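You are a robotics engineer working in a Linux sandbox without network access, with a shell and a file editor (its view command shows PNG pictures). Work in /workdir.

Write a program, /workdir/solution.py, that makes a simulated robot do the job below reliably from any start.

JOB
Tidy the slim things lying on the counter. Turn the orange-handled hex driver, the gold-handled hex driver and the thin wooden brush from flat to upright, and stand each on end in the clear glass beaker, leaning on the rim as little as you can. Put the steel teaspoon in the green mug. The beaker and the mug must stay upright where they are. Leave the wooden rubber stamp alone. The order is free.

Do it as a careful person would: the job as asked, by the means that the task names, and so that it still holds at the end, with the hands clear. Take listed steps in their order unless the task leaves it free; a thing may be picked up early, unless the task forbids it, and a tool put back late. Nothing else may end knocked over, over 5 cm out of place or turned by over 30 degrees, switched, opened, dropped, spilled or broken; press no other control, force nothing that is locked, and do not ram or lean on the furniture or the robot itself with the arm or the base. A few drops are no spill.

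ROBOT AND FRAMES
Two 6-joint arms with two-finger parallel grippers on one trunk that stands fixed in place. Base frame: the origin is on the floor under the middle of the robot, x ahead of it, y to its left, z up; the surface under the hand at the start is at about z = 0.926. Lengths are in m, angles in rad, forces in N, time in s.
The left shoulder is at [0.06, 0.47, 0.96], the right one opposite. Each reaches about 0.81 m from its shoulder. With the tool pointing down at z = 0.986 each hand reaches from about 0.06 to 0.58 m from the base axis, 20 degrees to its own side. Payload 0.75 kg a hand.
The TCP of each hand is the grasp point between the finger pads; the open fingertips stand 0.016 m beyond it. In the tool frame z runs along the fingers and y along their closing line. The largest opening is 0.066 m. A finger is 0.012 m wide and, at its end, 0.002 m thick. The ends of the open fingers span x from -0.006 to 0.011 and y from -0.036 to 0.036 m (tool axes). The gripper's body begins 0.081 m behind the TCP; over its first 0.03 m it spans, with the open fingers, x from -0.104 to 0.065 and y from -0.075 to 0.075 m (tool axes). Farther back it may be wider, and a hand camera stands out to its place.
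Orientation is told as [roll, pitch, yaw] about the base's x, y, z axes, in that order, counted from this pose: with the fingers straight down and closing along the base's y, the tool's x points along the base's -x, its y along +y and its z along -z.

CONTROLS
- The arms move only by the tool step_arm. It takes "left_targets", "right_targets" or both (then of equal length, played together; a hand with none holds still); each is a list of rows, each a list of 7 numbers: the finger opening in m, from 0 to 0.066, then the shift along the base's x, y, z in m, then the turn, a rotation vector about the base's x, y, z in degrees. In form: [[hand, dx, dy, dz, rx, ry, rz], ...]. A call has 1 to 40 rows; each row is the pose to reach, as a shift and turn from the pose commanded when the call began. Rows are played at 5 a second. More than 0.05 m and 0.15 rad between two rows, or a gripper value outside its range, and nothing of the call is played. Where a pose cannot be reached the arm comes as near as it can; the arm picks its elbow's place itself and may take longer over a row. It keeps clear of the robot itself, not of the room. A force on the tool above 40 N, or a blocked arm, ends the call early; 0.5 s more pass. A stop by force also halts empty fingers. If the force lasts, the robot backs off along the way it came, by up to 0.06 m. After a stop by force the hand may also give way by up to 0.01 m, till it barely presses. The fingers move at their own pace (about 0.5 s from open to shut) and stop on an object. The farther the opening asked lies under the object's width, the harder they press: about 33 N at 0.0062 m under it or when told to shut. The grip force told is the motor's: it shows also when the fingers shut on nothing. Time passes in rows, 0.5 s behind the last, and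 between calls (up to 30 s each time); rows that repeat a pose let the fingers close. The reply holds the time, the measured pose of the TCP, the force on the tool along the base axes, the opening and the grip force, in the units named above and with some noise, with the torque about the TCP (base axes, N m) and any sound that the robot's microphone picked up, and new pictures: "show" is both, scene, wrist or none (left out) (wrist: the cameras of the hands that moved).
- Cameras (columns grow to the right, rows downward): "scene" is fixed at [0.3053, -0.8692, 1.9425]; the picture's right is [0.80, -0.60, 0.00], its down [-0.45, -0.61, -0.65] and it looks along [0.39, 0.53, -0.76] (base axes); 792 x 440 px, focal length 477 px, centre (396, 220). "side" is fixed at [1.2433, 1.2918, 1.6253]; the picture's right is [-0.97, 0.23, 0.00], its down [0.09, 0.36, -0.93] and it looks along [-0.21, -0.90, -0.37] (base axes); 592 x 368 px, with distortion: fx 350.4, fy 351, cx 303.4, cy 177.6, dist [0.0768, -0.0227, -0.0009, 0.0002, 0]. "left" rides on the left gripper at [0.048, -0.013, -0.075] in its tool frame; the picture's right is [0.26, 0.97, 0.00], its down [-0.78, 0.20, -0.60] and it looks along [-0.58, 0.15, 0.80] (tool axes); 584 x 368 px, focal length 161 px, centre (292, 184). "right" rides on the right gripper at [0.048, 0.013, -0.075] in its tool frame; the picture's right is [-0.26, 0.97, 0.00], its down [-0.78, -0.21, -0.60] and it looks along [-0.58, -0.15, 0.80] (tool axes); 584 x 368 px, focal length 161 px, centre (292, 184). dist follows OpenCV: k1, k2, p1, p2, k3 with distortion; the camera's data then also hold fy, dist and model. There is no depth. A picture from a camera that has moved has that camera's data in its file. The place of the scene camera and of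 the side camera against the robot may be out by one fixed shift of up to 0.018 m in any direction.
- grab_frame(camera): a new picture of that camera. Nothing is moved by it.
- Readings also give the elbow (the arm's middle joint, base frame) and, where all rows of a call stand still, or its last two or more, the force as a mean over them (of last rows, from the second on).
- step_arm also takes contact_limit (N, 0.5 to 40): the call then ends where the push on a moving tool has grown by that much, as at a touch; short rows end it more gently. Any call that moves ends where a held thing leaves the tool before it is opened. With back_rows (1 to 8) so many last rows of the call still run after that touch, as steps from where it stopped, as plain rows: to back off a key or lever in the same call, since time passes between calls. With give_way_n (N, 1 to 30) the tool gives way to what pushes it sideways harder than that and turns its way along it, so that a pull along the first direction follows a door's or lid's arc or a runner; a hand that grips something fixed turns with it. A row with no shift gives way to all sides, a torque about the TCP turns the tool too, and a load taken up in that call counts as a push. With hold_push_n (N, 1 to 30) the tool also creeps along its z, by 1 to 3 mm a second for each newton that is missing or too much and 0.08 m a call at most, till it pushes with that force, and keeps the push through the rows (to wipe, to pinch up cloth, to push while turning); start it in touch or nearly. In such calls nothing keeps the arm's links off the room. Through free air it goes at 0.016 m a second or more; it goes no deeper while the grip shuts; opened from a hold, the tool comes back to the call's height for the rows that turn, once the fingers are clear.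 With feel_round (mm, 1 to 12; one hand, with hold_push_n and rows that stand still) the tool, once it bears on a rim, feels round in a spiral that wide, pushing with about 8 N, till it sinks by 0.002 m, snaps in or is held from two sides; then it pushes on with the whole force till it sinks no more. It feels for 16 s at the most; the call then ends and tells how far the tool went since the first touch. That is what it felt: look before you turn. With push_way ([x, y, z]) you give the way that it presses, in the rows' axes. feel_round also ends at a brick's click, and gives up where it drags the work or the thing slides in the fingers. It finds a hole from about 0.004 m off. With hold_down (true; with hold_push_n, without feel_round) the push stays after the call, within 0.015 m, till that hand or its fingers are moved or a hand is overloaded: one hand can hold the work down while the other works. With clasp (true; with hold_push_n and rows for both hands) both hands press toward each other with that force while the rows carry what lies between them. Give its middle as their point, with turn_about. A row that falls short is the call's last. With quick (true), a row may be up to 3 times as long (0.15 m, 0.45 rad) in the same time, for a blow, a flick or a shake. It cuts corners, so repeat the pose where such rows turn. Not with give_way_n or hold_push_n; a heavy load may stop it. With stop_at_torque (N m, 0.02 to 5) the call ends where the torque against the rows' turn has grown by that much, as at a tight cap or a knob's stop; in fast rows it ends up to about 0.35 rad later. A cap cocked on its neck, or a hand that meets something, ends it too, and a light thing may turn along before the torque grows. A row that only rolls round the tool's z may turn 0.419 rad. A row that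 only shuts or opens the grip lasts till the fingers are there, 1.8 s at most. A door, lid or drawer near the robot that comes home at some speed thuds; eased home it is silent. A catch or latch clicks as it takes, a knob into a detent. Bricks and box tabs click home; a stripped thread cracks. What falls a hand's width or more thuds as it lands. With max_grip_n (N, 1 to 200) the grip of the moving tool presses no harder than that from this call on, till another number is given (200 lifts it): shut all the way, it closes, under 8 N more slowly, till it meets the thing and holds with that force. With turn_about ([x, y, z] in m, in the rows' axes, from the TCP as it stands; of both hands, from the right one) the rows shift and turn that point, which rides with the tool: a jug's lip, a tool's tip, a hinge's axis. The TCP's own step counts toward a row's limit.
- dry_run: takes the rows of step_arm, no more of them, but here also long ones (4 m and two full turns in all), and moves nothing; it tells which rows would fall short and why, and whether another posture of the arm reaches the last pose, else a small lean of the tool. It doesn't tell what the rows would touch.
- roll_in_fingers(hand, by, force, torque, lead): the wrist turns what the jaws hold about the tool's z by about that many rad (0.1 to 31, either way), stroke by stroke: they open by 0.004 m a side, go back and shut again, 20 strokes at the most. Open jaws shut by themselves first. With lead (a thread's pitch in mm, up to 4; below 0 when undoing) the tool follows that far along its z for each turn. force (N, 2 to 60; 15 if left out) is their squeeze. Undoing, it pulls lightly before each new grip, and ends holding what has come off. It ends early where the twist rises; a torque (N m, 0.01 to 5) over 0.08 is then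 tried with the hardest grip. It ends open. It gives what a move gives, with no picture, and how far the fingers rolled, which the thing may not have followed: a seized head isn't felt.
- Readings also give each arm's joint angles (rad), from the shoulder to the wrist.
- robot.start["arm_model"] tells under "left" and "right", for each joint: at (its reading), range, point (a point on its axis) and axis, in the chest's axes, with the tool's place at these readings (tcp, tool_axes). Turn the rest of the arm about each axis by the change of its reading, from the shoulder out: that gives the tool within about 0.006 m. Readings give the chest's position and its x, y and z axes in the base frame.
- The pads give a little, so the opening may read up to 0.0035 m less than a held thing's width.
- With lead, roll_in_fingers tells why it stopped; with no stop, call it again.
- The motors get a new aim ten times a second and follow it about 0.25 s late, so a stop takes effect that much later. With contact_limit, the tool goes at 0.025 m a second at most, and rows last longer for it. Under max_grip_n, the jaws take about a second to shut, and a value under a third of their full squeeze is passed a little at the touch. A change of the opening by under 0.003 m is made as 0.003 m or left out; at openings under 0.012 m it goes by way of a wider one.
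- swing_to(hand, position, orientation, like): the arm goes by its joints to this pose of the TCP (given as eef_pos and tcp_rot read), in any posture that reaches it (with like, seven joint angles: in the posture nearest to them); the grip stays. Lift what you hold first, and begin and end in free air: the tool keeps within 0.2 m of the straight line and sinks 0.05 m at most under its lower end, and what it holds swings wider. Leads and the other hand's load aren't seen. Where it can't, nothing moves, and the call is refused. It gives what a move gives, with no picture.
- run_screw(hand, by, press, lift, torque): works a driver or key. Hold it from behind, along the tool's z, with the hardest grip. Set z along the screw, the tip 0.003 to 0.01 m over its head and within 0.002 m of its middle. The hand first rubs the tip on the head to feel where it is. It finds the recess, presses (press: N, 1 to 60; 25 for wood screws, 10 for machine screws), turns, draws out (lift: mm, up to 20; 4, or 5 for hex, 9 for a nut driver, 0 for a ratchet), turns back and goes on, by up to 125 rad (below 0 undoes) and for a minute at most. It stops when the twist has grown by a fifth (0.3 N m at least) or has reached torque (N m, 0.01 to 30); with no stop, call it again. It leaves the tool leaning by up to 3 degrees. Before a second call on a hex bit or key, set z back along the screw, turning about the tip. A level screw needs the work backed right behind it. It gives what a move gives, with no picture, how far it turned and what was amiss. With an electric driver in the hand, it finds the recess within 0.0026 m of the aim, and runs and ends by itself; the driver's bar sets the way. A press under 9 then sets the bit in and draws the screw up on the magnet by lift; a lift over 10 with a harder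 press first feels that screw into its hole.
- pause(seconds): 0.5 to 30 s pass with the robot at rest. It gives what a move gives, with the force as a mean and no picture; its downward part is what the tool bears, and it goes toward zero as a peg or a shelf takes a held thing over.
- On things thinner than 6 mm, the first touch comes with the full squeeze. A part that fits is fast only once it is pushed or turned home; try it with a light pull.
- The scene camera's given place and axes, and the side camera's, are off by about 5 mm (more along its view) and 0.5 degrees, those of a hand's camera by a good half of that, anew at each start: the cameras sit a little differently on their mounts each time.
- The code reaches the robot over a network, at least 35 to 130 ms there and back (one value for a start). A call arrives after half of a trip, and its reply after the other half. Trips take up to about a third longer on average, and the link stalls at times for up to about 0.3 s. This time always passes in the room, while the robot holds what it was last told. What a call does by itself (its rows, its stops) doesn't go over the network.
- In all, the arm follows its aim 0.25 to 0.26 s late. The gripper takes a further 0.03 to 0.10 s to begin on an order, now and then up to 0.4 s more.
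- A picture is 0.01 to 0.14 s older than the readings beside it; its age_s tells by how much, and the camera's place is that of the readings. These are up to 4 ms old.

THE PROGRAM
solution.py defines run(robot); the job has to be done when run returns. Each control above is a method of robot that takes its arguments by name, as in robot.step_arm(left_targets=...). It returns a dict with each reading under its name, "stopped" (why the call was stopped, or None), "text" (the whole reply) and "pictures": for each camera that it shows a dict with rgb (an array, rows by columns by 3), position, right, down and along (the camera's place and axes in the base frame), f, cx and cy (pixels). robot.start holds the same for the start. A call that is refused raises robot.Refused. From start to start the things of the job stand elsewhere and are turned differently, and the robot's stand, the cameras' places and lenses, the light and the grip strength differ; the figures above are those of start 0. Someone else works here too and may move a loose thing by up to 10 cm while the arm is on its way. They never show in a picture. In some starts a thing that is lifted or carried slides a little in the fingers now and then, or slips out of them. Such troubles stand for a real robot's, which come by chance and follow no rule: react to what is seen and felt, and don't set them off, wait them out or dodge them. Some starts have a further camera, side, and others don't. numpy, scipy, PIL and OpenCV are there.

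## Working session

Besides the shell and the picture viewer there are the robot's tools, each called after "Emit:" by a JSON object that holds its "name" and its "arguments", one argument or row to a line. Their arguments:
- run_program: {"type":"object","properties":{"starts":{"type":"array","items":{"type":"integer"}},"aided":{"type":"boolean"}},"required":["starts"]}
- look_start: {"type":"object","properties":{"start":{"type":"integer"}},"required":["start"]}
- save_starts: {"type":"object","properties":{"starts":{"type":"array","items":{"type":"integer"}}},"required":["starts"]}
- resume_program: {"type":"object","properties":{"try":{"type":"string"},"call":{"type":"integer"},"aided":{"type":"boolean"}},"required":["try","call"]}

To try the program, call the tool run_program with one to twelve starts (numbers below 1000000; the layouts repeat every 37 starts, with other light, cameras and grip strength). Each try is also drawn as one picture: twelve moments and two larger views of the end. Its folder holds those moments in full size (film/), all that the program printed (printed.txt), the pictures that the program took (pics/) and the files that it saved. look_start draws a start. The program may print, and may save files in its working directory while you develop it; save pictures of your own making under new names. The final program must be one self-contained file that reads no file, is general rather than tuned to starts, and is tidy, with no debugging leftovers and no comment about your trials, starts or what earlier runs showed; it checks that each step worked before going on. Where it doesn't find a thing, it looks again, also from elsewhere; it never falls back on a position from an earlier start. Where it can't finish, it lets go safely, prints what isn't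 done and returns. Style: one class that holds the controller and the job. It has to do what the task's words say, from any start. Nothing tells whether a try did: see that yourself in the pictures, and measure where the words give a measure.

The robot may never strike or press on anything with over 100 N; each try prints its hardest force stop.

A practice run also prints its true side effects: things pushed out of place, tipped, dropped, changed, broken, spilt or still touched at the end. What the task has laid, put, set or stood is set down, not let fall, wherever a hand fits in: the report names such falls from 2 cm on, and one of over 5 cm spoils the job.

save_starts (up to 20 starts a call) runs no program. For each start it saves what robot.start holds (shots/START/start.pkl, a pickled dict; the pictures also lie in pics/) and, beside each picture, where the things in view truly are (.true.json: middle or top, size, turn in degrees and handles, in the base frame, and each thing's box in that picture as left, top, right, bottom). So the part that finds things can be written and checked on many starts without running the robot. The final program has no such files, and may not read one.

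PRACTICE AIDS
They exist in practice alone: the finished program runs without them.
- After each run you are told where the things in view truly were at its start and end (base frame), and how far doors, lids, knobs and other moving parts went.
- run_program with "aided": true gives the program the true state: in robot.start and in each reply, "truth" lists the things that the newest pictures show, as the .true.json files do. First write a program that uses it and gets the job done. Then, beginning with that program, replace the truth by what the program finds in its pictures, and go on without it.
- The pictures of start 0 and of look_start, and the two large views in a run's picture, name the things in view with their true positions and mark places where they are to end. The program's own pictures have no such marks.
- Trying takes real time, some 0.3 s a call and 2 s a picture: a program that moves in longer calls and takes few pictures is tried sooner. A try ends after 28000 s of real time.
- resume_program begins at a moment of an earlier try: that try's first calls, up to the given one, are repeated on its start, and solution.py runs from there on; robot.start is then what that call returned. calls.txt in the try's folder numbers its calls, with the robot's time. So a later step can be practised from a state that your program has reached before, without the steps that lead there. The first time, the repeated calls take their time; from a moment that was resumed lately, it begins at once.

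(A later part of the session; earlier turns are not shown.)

```bash
cd /workdir; grep -v "grip\|glide" runs/025_start87/trace.txt | sed -n 10,200p | cut -c1-175
```

```text
44 #23 locate spoon True [] [ 0.6201 -0.3969  0.933 ] [0.246 0.969 0.   ]
44 plan orange driver left 2.8 s122 p-0 r15  
48 #25 locate orange driver True [] [0.4967 0.1783 0.934 ] [-0.109 -0.994  0.   ]
52 #27 locate orange driver True [] [0.4967 0.178  0.934 ] [-0.11  -0.994  0.   ]
76 #30 locate beaker True [] [0.626  0.0607 0.926 ] [1. 0. 0.]
76 #31 measure orange driver True [] tip in thing [121.4  -0.6  -4.8] pitch -1.0 yaw -0.2 foot [-74.   -9.5 105.1] lean [ 1.1 -0.5]
80 #34 locate beaker True [] [0.6264 0.0609 0.926 ] [1. 0. 0.]
80 #35 measure orange driver True [] tip in thing [ 1.217e+02 -1.000e-01 -4.500e+00] pitch -0.9 yaw -0.4 foot [ -1.6 -16.4 112.8] lean [-0.3  0.2]
84 #38 locate beaker True [] [0.6263 0.0603 0.926 ] [1. 0. 0.]
84 #39 measure orange driver True [] tip in thing [120.7  -0.   -4.2] pitch -0.9 yaw -0.1 foot [ -0.7 -13.8  55.3] lean [ 0.4 -0.4]
88 #42 locate beaker True [] [0.626  0.0608 0.926 ] [1. 0. 0.]
88 #43 measure orange driver True [] tip in thing [120.8  -0.4  -4.6] pitch -1.0 yaw -0.0 foot [ -1.7 -16.4  60.7] lean [ 0.  -0.3]
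92 #46 locate beaker False [] [0.626  0.0608 0.926 ] [1. 0. 0.]
92 #47 locate beaker False [] [0.626  0.0608 0.926 ] [1. 0. 0.]
92 #48 measure orange driver True [] tip in thing [121.1  -1.1  -2.8] pitch 0.2 yaw 0.4 foot [  2.2 -16.6  16.9] lean [-1.   0.6]
96 #51 locate beaker False [] [0.626  0.0608 0.926 ] [1. 0. 0.]
96 #52 locate beaker True [] [0.6258 0.0597 0.926 ] [1. 0. 0.]
96 #53 measure orange driver True [] tip in thing [119.9  -1.9  -2.3] pitch 0.6 yaw 0.8 foot [ -1.3 -16.6  17.5] lean [-0.1  0.6]
99 #56 locate beaker False [] [0.6258 0.0597 0.926 ] [1. 0. 0.]
99 #57 locate beaker False [] [0.6258 0.0597 0.926 ] [1. 0. 0.]
99 #58 measure orange driver True [] tip in thing [120.  -2.  -3.] pitch -1.6 yaw 1.3 foot [ -6.5 -17.8   8.5] lean [1.6 0.5]
103 #61 locate beaker False [] [0.6258 0.0597 0.926 ] [1. 0. 0.]
103 #62 locate beaker True [] [0.6257 0.0597 0.926 ] [1. 0. 0.]
103 #63 measure orange driver True [] tip in thing [119.8  -1.7  -1.6] pitch 0.7 yaw 1.2 foot [  4.9 -16.4  18.3] lean [-2.3  0. ]
107 #66 locate beaker False [] [0.6257 0.0597 0.926 ] [1. 0. 0.]
107 #67 locate beaker True [] [0.6257 0.0598 0.926 ] [1. 0. 0.]
107 #68 measure orange driver True [] tip in thing [121.4  -1.9  -1.2] pitch 1.0 yaw 0.9 foot [ -0.  -15.2  18.6] lean [-0.3 -0.3]
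110 #71 locate beaker False [] [0.6257 0.0598 0.926 ] [1. 0. 0.]
110 #72 locate beaker False [] [0.6257 0.0598 0.926 ] [1. 0. 0.]
110 #73 measure orange driver True [] tip in thing [118.8  -0.9  -3.9] pitch -3.1 yaw -0.1 foot [-11.4 -14.4  10.4] lean [ 3.1 -1.8]
114 #76 locate beaker False [] [0.6257 0.0598 0.926 ] [1. 0. 0.]
114 #77 locate beaker True [] [0.6256 0.0589 0.926 ] [1. 0. 0.]
114 #78 measure orange driver True [] tip in thing [119.7  -2.   -2.4] pitch -1.5 yaw 0.2 foot [  3.6 -14.   15.4] lean [-1.7 -0.2]
118 #81 locate beaker False [] [0.6256 0.0589 0.926 ] [1. 0. 0.]
118 #82 locate beaker True [] [0.6262 0.0594 0.926 ] [1. 0. 0.]
118 #83 measure orange driver True [] tip in thing [119.6  -1.3  -2.5] pitch -0.5 yaw 0.9 foot [ -1.1 -19.4  18.9] lean [-0.5  0.8]
121 #86 locate beaker False [] [0.6262 0.0594 0.926 ] [1. 0. 0.]
121 #87 locate beaker False [] [0.6262 0.0594 0.926 ] [1. 0. 0.]
121 #88 measure orange driver True [] tip in thing [120.9  -1.6  -2.6] pitch -2.2 yaw 1.1 foot [ -4.6 -18.2   8.6] lean [1.1 0.7]
126 #91 inspect orange driver True [] foot [ -7.3 -16.4   9. ] lean [-0.8  0.4]
126 plan gold driver left 1.7 s122 p7 r-7  
137 #93 locate gold driver True [] [0.5095 0.26   0.934 ] [0.643 0.766 0.   ]
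140 #95 locate gold driver True [] [0.51   0.2603 0.934 ] [0.643 0.766 0.   ]
157 #98 locate beaker True [] [0.6272 0.0603 0.926 ] [1. 0. 0.]
157 #99 measure gold driver True [] tip in thing [123.1  -0.5  -5.1] pitch 7.7 yaw 0.3 foot [-17.2  60.2 103.1] lean [0.2 0.2]
161 #102 locate beaker True [] [0.6275 0.0605 0.926 ] [1. 0. 0.]
161 #103 measure gold driver True [] tip in thing [122.7  -0.8  -4.9] pitch 7.3 yaw 0.2 foot [ 17.2   1.3 110.2] lean [ 0.1 -0.5]
165 #106 locate beaker False [] [0.6275 0.0605 0.926 ] [1. 0. 0.]
165 #107 locate beaker True [] [0.6332 0.0614 0.926 ] [1. 0. 0.]
165 #108 measure gold driver True [] tip in thing [120.7  -1.5  -5.8] pitch 8.6 yaw 0.4 foot [11.8 -2.6 59.8] lean [-0.5  1.5]
169 #111 locate beaker False [] [0.6332 0.0614 0.926 ] [1. 0. 0.]
169 #112 locate beaker True [] [0.6341 0.0625 0.926 ] [1. 0. 0.]
169 #113 measure gold driver True [] tip in thing [118.4  -1.1  -5.8] pitch 8.5 yaw 0.6 foot [15.4  0.5 59.8] lean [ 0.4 -0.2]
173 #116 locate beaker False [] [0.6341 0.0625 0.926 ] [1. 0. 0.]
173 #117 locate beaker True [] [0.6361 0.0634 0.926 ] [1. 0. 0.]
173 #118 measure gold driver True [] tip in thing [117.4  -1.2  -5.8] pitch 8.7 yaw 0.4 foot [14.6  0.9 15.1] lean [ 0.  -0.1]
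176 #121 locate beaker False [] [0.6361 0.0634 0.926 ] [1. 0. 0.]
176 #122 locate beaker True [] [0.6359 0.063  0.926 ] [1. 0. 0.]
176 #123 measure gold driver True [] tip in thing [117.6  -1.1  -5.7] pitch 9.1 yaw 0.6 foot [17.4 -1.1 11.5] lean [-0.5  1.3]
181 #126 inspect orange driver True [] foot [ 17.3 -19.5   4.1] lean [-26.5   1.8]
181 #127 inspect gold driver True [] foot [16.8 -1.6 11.4] lean [-0.3  1.8]
181 plan brush right 6.5 s123 p-0 r-7 flip shift
186 #129 locate brush True [] [ 0.655  -0.2412  0.9315] [-0.973  0.232  0.   ]
190 #131 locate brush True [] [ 0.6556 -0.2414  0.9315] [-0.973  0.232  0.   ]
209 #134 locate brush True [] [ 0.4085 -0.1597  0.9315] [-0.003  1.     0.   ]
209 plan brush left 1.4 s123 p22 r0  
222 #136 locate brush True [] [ 0.4089 -0.1616  0.9315] [-0.002  1.     0.   ]
225 #138 locate brush True [] [ 0.4092 -0.1616  0.9315] [-0.002  1.     0.   ]
243 #141 locate beaker False [] [0.6359 0.063  0.926 ] [1. 0. 0.]
243 #142 locate beaker True [] [0.6344 0.0654 0.926 ] [1. 0. 0.]
243 #143 measure brush True [] tip in thing [120.5  -0.6  -3.6] pitch 21.3 yaw -1.2 foot [-51.7  68.9 109.4] lean [-0.4 -1.5]
247 #146 locate beaker True [] [0.6341 0.0652 0.926 ] [1. 0. 0.]
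247 #147 measure brush True [] tip in thing [121.5  -0.5  -2.3] pitch 21.4 yaw -0.6 foot [-11.3  10.9 108.8] lean [0.5 0.2]
251 #150 locate beaker False [] [0.6341 0.0652 0.926 ] [1. 0. 0.]
251 #151 locate beaker True [] [0.6344 0.0653 0.926 ] [1. 0. 0.]
251 #152 measure brush True [] tip in thing [121.6  -0.7  -2.5] pitch 21.5 yaw -0.5 foot [-11.9  12.3  58.5] lean [-0.1  0. ]
255 #155 locate beaker False [] [0.6344 0.0653 0.926 ] [1. 0. 0.]
255 #156 locate beaker True [] [0.634  0.0654 0.926 ] [1. 0. 0.]
255 #157 measure brush True [] tip in thing [119.7  -1.3  -2.9] pitch 22.2 yaw -0.2 foot [-10.8  12.2  19.4] lean [-0.1  0.7]
258 #160 locate beaker True [] [0.6336 0.0636 0.926 ] [1. 0. 0.]
258 #161 measure brush True [] tip in thing [119.7  -1.6  -3.1] pitch 21.1 yaw -0.9 foot [-7.9 17.1 12.3] lean [-0.6 -0.7]
262 #164 locate beaker False [] [0.6336 0.0636 0.926 ] [1. 0. 0.]
262 #165 locate beaker True [] [0.6341 0.065  0.926 ] [1. 0. 0.]
262 #166 measure brush True [] tip in thing [122.1  -1.3  -2.9] pitch 21.0 yaw -1.0 foot [-10.3   7.9  20.9] lean [-0.4  0.5]
266 #169 locate beaker True [] [0.633  0.0629 0.926 ] [1. 0. 0.]
266 #170 measure brush True [] tip in thing [122.1  -0.6  -2.6] pitch 21.4 yaw -0.7 foot [-10.8  12.2  18.2] lean [0.2 0.5]
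269 #173 locate beaker True [] [0.6333 0.0629 0.926 ] [1. 0. 0.]
269 #174 measure brush True [] tip in thing [114.6  -1.   -4.5] pitch 21.6 yaw -2.4 foot [-8.4 13.3 16.1] lean [-2.  -0.3]
273 #177 locate beaker False [] [0.6333 0.0629 0.926 ] [1. 0. 0.]
273 #178 locate beaker True [] [0.6332 0.0628 0.926 ] [1. 0. 0.]
273 #179 measure brush True [] tip in thing [114.4   0.   -3.9] pitch 22.2 yaw -2.0 foot [-10.8  10.5  18.5] lean [-0.   0.5]
276 #182 locate beaker True [] [0.633  0.0624 0.926 ] [1. 0. 0.]
276 #183 measure brush True [] tip in thing [114.4  -0.4  -4.1] pitch 22.1 yaw -2.1 foot [-7.1 10.  15.6] lean [-1.2  1.1]
281 #186 inspect brush False [] [0.625  0.0721 0.9422] [-0.018  0.019  1.   ]
293 #189 inspect brush True [] foot [-5.1 14.   4.9] lean [-6.1  3.5]
293 plan spoon right 6.2 s70 p-30 r-7 flip shift
301 #191 locate spoon False [] [ 0.6201 -0.3969  0.933 ] [0.246 0.969 0.   ]
301 PRINT spoon: it is not where it was
308 #193 locate spoon False [] [ 0.6201 -0.3969  0.933 ] [0.246 0.969 0.   ]
310 #195 locate spoon True [] [ 0.5583 -0.4021  0.933 ] [0.165 0.986 0.   ]
312 #197 locate spoon True [] [ 0.5558 -0.4114  0.933 ] [0.181 0.983 0.   ]
312 plan spoon right 5.1 s70 p-10 r0  shift
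316 #199 locate spoon True [] [ 0.5567 -0.4118  0.933 ] [0.194 0.981 0.   ]
319 #201 locate spoon True [] [ 0.5577 -0.4119  0.933 ] [0.146 0.989 0.   ]
340 #204 locate spoon True [] [ 0.4037 -0.3363  0.933 ] [ 0.922 -0.388  0.   ]
340 plan spoon right 2.1 s98 p15 r0  
344 #206 locate spoon True [] [ 0.4029 -0.3384  0.933 ] [ 0.932 -0.362  0.   ]
347 #208 locate spoon True [] [ 0.4006 -0.3377  0.933 ] [ 0.934 -0.357  0.   ]
361 #211 locate mug True [] [ 0.5184 -0.0838  0.926 ] [ 0.793 -0.609  0.   ]
361 #212 measure spoon False [] tip in thing [97.1  0.  -5.7] pitch 14.5 yaw 0.0 foot [-70.1   8.4 105.5] lean [0.8 0.4]
365 #215 locate mug True [] [ 0.5185 -0.0834  0.926 ] [ 0.793 -0.609  0.   ]
368 #218 locate mug True [] [ 0.5183 -0.0838  0.926 ] [ 0.793 -0.609  0.   ]
372 #220 locate mug True [] [ 0.5188 -0.0836  0.926 ] [ 0.793 -0.609  0.   ]
374 EXTRA
376 #222 locate beaker True [] [0.6314 0.0594 0.926 ] [1. 0. 0.]
379 #224 locate beaker True [] [0.6259 0.0611 0.926 ] [1. 0. 0.]
382 #226 locate mug False [] [ 0.5188 -0.0836  0.926 ] [ 0.793 -0.609  0.   ]
384 #228 locate mug True [] [ 0.5188 -0.0826  0.926 ] [ 0.793 -0.609  0.   ]
386 #230 locate mug True [] [ 0.516  -0.0833  0.926 ] [ 0.793 -0.609  0.   ]
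387 clock {'swing_to': (66, 270), 'step_arm': (209, 2381), 'grab_frame': (112, 175)} wall 2896 cpu 65 sim 661.0 rss 273 began 12:59:00
```

```bash
cd /workdir; grep -v "grip" runs/025_start89/trace.txt | sed -n 4,110p | cut -c1-175
```

```text
46 #17 locate mug True [] [ 0.6065 -0.1902  0.926 ] [ 0.383 -0.924  0.   ]
46 #18 locate beaker True [] [ 0.4705 -0.0202  0.926 ] [1. 0. 0.]
46 #19 locate orange driver True [] [0.4798 0.0928 0.934 ] [ 0.996 -0.084  0.   ]
46 #20 locate gold driver True [] [0.6299 0.3394 0.934 ] [-0.988 -0.152  0.   ]
46 #21 locate brush True [] [ 0.5219 -0.2286  0.9315] [-0.971 -0.237  0.   ]
46 #22 locate stamp True [] [ 0.6964 -0.0443  0.926 ] [-1.    -0.003  0.   ]
46 #23 locate spoon True [] [ 0.4934 -0.3523  0.933 ] [-0.034 -0.999  0.   ]
46 plan orange driver left 4.0 s60 p-20 r-7 flip shift
50 #25 locate orange driver True [] [0.4799 0.0934 0.934 ] [ 0.996 -0.086  0.   ]
52 glide left [0.526 0.093 0.963] err [-0.3 -0.7  1.8] [-0.2  0.1  0.1] tipz 24.1 F [8.1, -7.7, -2.6]
53 #27 locate orange driver True [] [0.4801 0.0939 0.934 ] [ 0.996 -0.091  0.   ]
56 glide left [0.532 0.091 0.948] err [-0.4  0.4 -3.2] [ 0.2  0.2 -0.3] tipz 4.2 F [-18.8, 15.7, -4.5]
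58 glide left [0.533 0.09  0.941] err [ 0.5 -0.5  2.7] [-0.2 -0.2 -0. ] tipz 3.4 F [-18.6, 14.5, 1.4]
60 glide left [0.526 0.093 0.988] err [0.  0.1 0.1] [-0.  -0.2 -0. ] tipz 47.4 F [2.3, -1.1, -7.0]
68 glide left [0.485 0.171 0.954] err [-0.1  0.7 -1.3] [0.1 0.2 0.2] tipz 11.7 F [-15.6, 14.6, -4.4]
70 glide left [0.487 0.173 0.944] err [-0.1 -1.3  0.3] [-0.1 -0.1 -0.2] tipz 3.9 F [8.0, -9.7, -3.6]
73 glide left [0.475 0.159 0.991] err [0.4 0.6 2.6] [-0.1 -0.2  0. ] tipz 52.9 F [-0.8, 0.6, -8.5]
74 #30 locate orange driver True [] [0.4662 0.1224 0.934 ] [0.391 0.921 0.   ]
74 plan orange driver left 0.2 s122 p22 r0  
82 #32 locate orange driver True [] [0.4678 0.1222 0.934 ] [0.378 0.926 0.   ]
84 glide left [0.519 0.248 0.961] err [ 1.3 -0.5  0.4] [-0.  -0.1  0.2] tipz 20.8 F [-12.7, 4.0, -1.8]
85 #34 locate orange driver True [] [0.468 0.122 0.934] [0.376 0.927 0.   ]
88 glide left [0.517 0.243 0.946] err [-0.8 -0.8  0.5] [ 0.1 -0.3 -0.3] tipz 6.1 F [20.3, -5.2, 0.7]
90 glide left [0.516 0.241 0.94 ] err [ 1.2 -0.4  2.8] [-0.5 -0.4  0.4] tipz 1.8 F [14.0, -1.3, 17.4]
92 glide left [0.519 0.248 0.986] err [0.4 0.4 2.2] [ 0.2 -0.7  0.2] tipz 47.6 F [-2.4, 0.4, -9.0]
96 #37 locate beaker True [] [ 0.4719 -0.0176  0.926 ] [1. 0. 0.]
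96 #38 measure orange driver True [] tip in thing [120.4  -0.2  -4.5] pitch 21.8 yaw -0.1 foot [-49.5  20.1 104.7] lean [ 0.5 -0.5]
98 glide left [ 0.479 -0.017  1.165] err [ 0.2 -0.8 -1.3] [-0.1  0.1  0. ] tipz 229.0 F [-9.8, 19.0, -8.2]
100 #41 locate beaker True [] [ 0.4719 -0.0178  0.926 ] [1. 0. 0.]
100 #42 measure orange driver True [] tip in thing [120.   -0.2  -5.5] pitch 20.8 yaw -0.1 foot [ 13.2  -3.3 109.2] lean [ 1.1 -0.3]
102 glide left [ 0.479 -0.018  1.165] err [ 0.9 -0.4 -0.3] [-0.2 -0.1  0.1] tipz 229.8 F [-9.7, 18.6, -8.3]
104 #45 locate beaker True [] [ 0.4719 -0.018   0.926 ] [1. 0. 0.]
104 #46 measure orange driver True [] tip in thing [ 1.203e+02 -1.000e-01 -4.800e+00] pitch 23.5 yaw 0.3 foot [ 22.9  -7.2 109.4] lean [-2.5  1.5]
106 glide left [ 0.479 -0.018  1.166] err [-0.3  1.1  4.8] [-0.3  0.   0.5] tipz 235.1 F [0.0, 2.3, -7.5]
108 #49 locate beaker True [] [ 0.472 -0.018  0.926] [1. 0. 0.]
108 #50 measure orange driver True [] tip in thing [120.2  -1.1  -3.7] pitch 24.5 yaw -0.4 foot [ 19.4  -2.1 114.9] lean [-1.1  0.1]
110 glide left [ 0.478 -0.018  1.115] err [0.5 0.4 0. ] [-0.3  0.1  0. ] tipz 179.2 F [4.8, -10.6, -3.9]
112 #53 locate beaker True [] [ 0.472  -0.0181  0.926 ] [1. 0. 0.]
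112 #54 measure orange driver True [] tip in thing [119.1  -0.8  -6. ] pitch 22.5 yaw 0.4 foot [ 9.7 -3.  60.4] lean [2.2 0.2]
114 glide left [ 0.48  -0.019  1.113] err [0.  0.2 1. ] [ 0.1 -0.1  0.1] tipz 179.1 F [4.0, -3.8, -5.3]
116 #57 locate beaker True [] [ 0.4717 -0.0179  0.926 ] [1. 0. 0.]
116 #58 measure orange driver True [] tip in thing [119.3  -0.6  -6.2] pitch 22.0 yaw 0.6 foot [15.3 -3.6 59.8] lean [0.5 0. ]
118 glide left [ 0.48  -0.019  1.072] err [ 1.1  1.  -0.4] [-0.1 -0.3  0.3] tipz 137.0 F [8.9, -14.9, -2.2]
120 #61 locate beaker True [] [ 0.4717 -0.0181  0.926 ] [1. 0. 0.]
120 #62 measure orange driver True [] tip in thing [ 1.193e+02 -1.000e-01 -6.600e+00] pitch 21.1 yaw 0.9 foot [15.3 -2.5 17.7] lean [ 0.7 -0.1]
121 glide left [ 0.48  -0.019  1.055] err [ 0.3 -0.3  6.9] [-0.7  0.  -0.2] tipz 127.3 F [0.1, -1.8, 8.3]
123 #65 locate beaker True [] [ 0.4718 -0.0179  0.926 ] [1. 0. 0.]
123 #66 measure orange driver True [] tip in thing [119.9  -0.2  -6.4] pitch 20.5 yaw 0.8 foot [15.2 -4.8  7.5] lean [0.6 0.3]
126 glide left [ 4.370e-01 -1.000e-03  1.079e+00] err [-0.9 -0.2 -0.6] [-0.1  0.3  0.2] tipz 143.1 F [9.9, -16.0, -1.1]
128 #69 inspect orange driver True [] foot [16.7 -4.5  6.8] lean [ 0.5 -0.4]
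128 plan gold driver left 0.3 s122 p22 r0  
133 #71 locate gold driver True [] [0.6291 0.3401 0.934 ] [-0.987 -0.158  0.   ]
135 glide left [0.495 0.319 0.961] err [0.9 1.  2.8] [-0.1 -0.2  0.3] tipz 23.3 F [0.4, -1.5, -8.9]
136 #73 locate gold driver True [] [0.6288 0.3405 0.934 ] [-0.987 -0.16   0.   ]
139 glide left [0.5   0.32  0.946] err [ 0.1  0.4 -1.5] [0.  0.3 0.1] tipz 4.0 F [-14.7, 5.2, -2.0]
141 glide left [0.502 0.32  0.94 ] err [-0.4 -0.8  2.1] [ 0.2 -0.3 -0.2] tipz 1.0 F [-1.6, -1.5, 18.2]
143 glide left [0.494 0.319 0.986] err [-0.3 -2.1 -0.1] [-0.3  0.   0.1] tipz 45.3 F [1.0, 0.3, -9.1]
148 #76 locate beaker True [] [ 0.4721 -0.0189  0.926 ] [1. 0. 0.]
148 #77 measure gold driver True [] tip in thing [118.8   1.3  -6.1] pitch 22.3 yaw 0.5 foot [-70.6  41.7 105.1] lean [0.3 0.1]
150 glide left [4.610e-01 1.000e-03 1.164e+00] err [ 0.7 -0.6 -1.6] [-0.3  0.  -0. ] tipz 227.3 F [11.5, -19.2, 4.7]
152 #80 locate beaker True [] [ 0.4724 -0.0183  0.926 ] [1. 0. 0.]
152 #81 measure gold driver True [] tip in thing [120.2  -0.4  -6.1] pitch 23.5 yaw -0.3 foot [ -0.3  16.2 106.9] lean [-1.4  0. ]
154 glide left [4.610e-01 1.000e-03 1.166e+00] err [ 0.6 -0.8 -0.6] [ 0.2  0.3 -0.1] tipz 229.6 F [-10.0, 16.7, -8.6]
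156 #84 locate beaker True [] [ 0.4722 -0.0186  0.926 ] [1. 0. 0.]
156 #85 measure gold driver True [] tip in thing [119.5  -0.4  -5.6] pitch 24.6 yaw 1.2 foot [ -2.9  11.9 110.1] lean [-0.   1.6]
158 glide left [0.46  0.    1.165] err [-0.  -0.1 -0.6] [ 0.6 -0.1 -0.2] tipz 228.9 F [2.5, -0.9, -7.6]
160 #88 locate beaker True [] [ 0.4719 -0.0193  0.926 ] [1. 0. 0.]
160 #89 measure gold driver True [] tip in thing [120.3  -0.9  -5.7] pitch 25.7 yaw 0.6 foot [ -0.7  18.6 108.6] lean [-1.4 -0.8]
162 glide left [ 4.600e-01 -1.000e-03  1.166e+00] err [-1.   0.1 -2.9] [0.4 0.2 0.1] tipz 227.2 F [11.1, -18.6, 5.0]
164 #92 locate beaker True [] [ 0.4718 -0.0196  0.926 ] [1. 0. 0.]
164 #93 measure gold driver True [] tip in thing [120.4  -1.   -5.3] pitch 26.6 yaw 0.7 foot [ -3.5  16.3 106.8] lean [-0.6  0.1]
166 glide left [ 4.590e-01 -1.000e-03  1.116e+00] err [ 1.3  0.  -3.5] [ 0.5 -0.   0.3] tipz 175.8 F [11.5, -17.7, 1.6]
168 #96 locate beaker False [] [ 0.4718 -0.0196  0.926 ] [1. 0. 0.]
168 #97 locate beaker False [] [ 0.4718 -0.0196  0.926 ] [1. 0. 0.]
168 #98 measure gold driver True [] tip in thing [119.   -0.3  -8.6] pitch 18.0 yaw 0.7 foot [-22.5  24.6  59.6] lean [ 7.9 -3.8]
170 glide left [ 4.610e-01 -1.000e-03  1.112e+00] err [-0.8 -0.3  0.1] [-0.1 -0.1 -0.2] tipz 178.2 F [7.5, -14.5, 0.7]
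172 #101 locate beaker False [] [ 0.4718 -0.0196  0.926 ] [1. 0. 0.]
172 #102 locate beaker False [] [ 0.4718 -0.0196  0.926 ] [1. 0. 0.]
172 #103 measure gold driver True [] tip in thing [118.8   0.7  -9. ] pitch 17.4 yaw 0.2 foot [-6.1 16.1 59.5] lean [ 0.2 -0.6]
174 glide left [ 4.620e-01 -1.000e-03  1.071e+00] err [ 0.8  0.6 -3.4] [0.2 0.  0. ] tipz 133.4 F [8.2, -16.8, -0.8]
176 #106 locate beaker False [] [ 0.4718 -0.0196  0.926 ] [1. 0. 0.]
176 #107 locate beaker False [] [ 0.4718 -0.0196  0.926 ] [1. 0. 0.]
176 #108 measure gold driver True [] tip in thing [119.4  -0.4  -8. ] pitch 17.9 yaw 0.7 foot [-1.7 16.4 14. ] lean [-0.2  0.4]
177 glide left [ 4.610e-01 -1.000e-03  1.054e+00] err [ 0.8 -0.1  5.2] [-0.5 -0.4  0.1] tipz 125.7 F [2.8, 0.3, 7.8]
179 #111 locate beaker False [] [ 0.4718 -0.0196  0.926 ] [1. 0. 0.]
179 #112 locate beaker False [] [ 0.4718 -0.0196  0.926 ] [1. 0. 0.]
179 #113 measure gold driver True [] tip in thing [118.7  -0.5  -7.4] pitch 18.2 yaw 0.9 foot [-1.5 14.1  6.9] lean [-0.6  0.8]
182 glide left [0.417 0.017 1.075] err [ 0.1 -0.  -0.4] [-0.3  0.2  0. ] tipz 140.5 F [8.8, -14.9, 0.0]
184 #116 inspect gold driver True [] foot [-3.  13.3  7.2] lean [-1.   1.7]
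184 plan brush right 1.1 s123 p30 r0  
189 #118 locate brush True [] [ 0.5206 -0.2282  0.9315] [-0.972 -0.235  0.   ]
191 glide right [ 0.382 -0.262  0.959] err [-0.5 -0.3 -0.5] [-0.2 -0.2  0.2] tipz 19.4 F [10.9, 9.4, -2.9]
192 #120 locate brush True [] [ 0.5203 -0.2285  0.9315] [-0.971 -0.237  0.   ]
195 glide right [ 0.39  -0.26   0.945] err [ 1.2 -0.3 -0.1] [ 0.1 -0.   0.1] tipz 5.8 F [10.3, 11.0, -1.8]
197 glide right [ 0.392 -0.26   0.939] err [0.8 0.3 3.3] [ 0.2 -0.7  0. ] tipz 2.9 F [-8.0, -6.9, 13.6]
199 glide right [ 0.382 -0.262  0.984] err [ 0.2  0.9 -0.3] [ 0.3 -0.1 -0.2] tipz 44.6 F [2.5, 0.1, -9.7]
204 #123 locate beaker False [] [ 0.4718 -0.0196  0.926 ] [1. 0. 0.]
204 #124 locate beaker False [] [ 0.4718 -0.0196  0.926 ] [1. 0. 0.]
204 #125 measure brush True [] tip in thing [ 1.207e+02  1.000e-01 -4.500e+00] pitch 30.8 yaw -0.7 foot [-71.7 -46.4 105.2] lean [-0.3 -0.9]
207 #128 locate beaker False [] [ 0.4718 -0.0196  0.926 ] [1. 0. 0.]
207 #129 locate beaker True [] [0.4633 0.0034 0.926 ] [1. 0. 0.]
207 #130 measure brush True [] tip in thing [120.9  -0.3  -3.9] pitch 30.5 yaw -1.0 foot [-62.7 -69.5 103.9] lean [ 0.1 -0.8]
209 glide right [ 0.445 -0.014  1.168] err [ 1.6 -0.8 -0.2] [-0.1  0.1  0.1] tipz 230.7 F [-11.2, -15.9, -10.3]
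211 #133 locate beaker True [] [0.4629 0.0036 0.926 ] [1. 0. 0.]
211 #134 measure brush True [] tip in thing [122.7  -0.4  -3. ] pitch 29.9 yaw -0.9 foot [ -8.4 -14.7 108. ] lean [0.6 0.5]
213 glide right [ 0.444 -0.015  1.119] err [ 0.3 -0.4 -2.5] [ 0.  -0.  -0.1] tipz 179.2 F [12.0, 18.6, 4.8]
215 #137 locate beaker True [] [0.463  0.0038 0.926 ] [1. 0. 0.]
```

```bash
cd /workdir; wc -l src/*.py solution.py; cat dev/build.sh; ls runs | tail -15
```

```text
   203 src/a_geometry.py
   413 src/b_vision.py
   371 src/c_motion.py
   242 src/d_look.py
   205 src/e_plan.py
   387 src/f_job.py
  1832 solution.py
  3653 total
cd /workdir/src; (cat a_geometry.py; echo; echo; cat b_vision.py; echo; echo; cat c_motion.py; cat d_*.py e_*.py f_*.py 2>/dev/null) > /workdir/dev/core.py
cd /workdir; cp dev/core.py solution.py
if [ "$1" != final ]; then cat >> solution.py <<'EOT'


def run(robot):
    import sys
    sys.path.insert(0, '/workdir/dev')
    import rec
    rec.wrap(globals(), robot)
EOT
fi
024_start78
024_start79
024_start80
025_start81
025_start82
025_start83
025_start84
025_start85
025_start86
025_start87
025_start88
025_start89
025_start90
025_start91
025_start92
```

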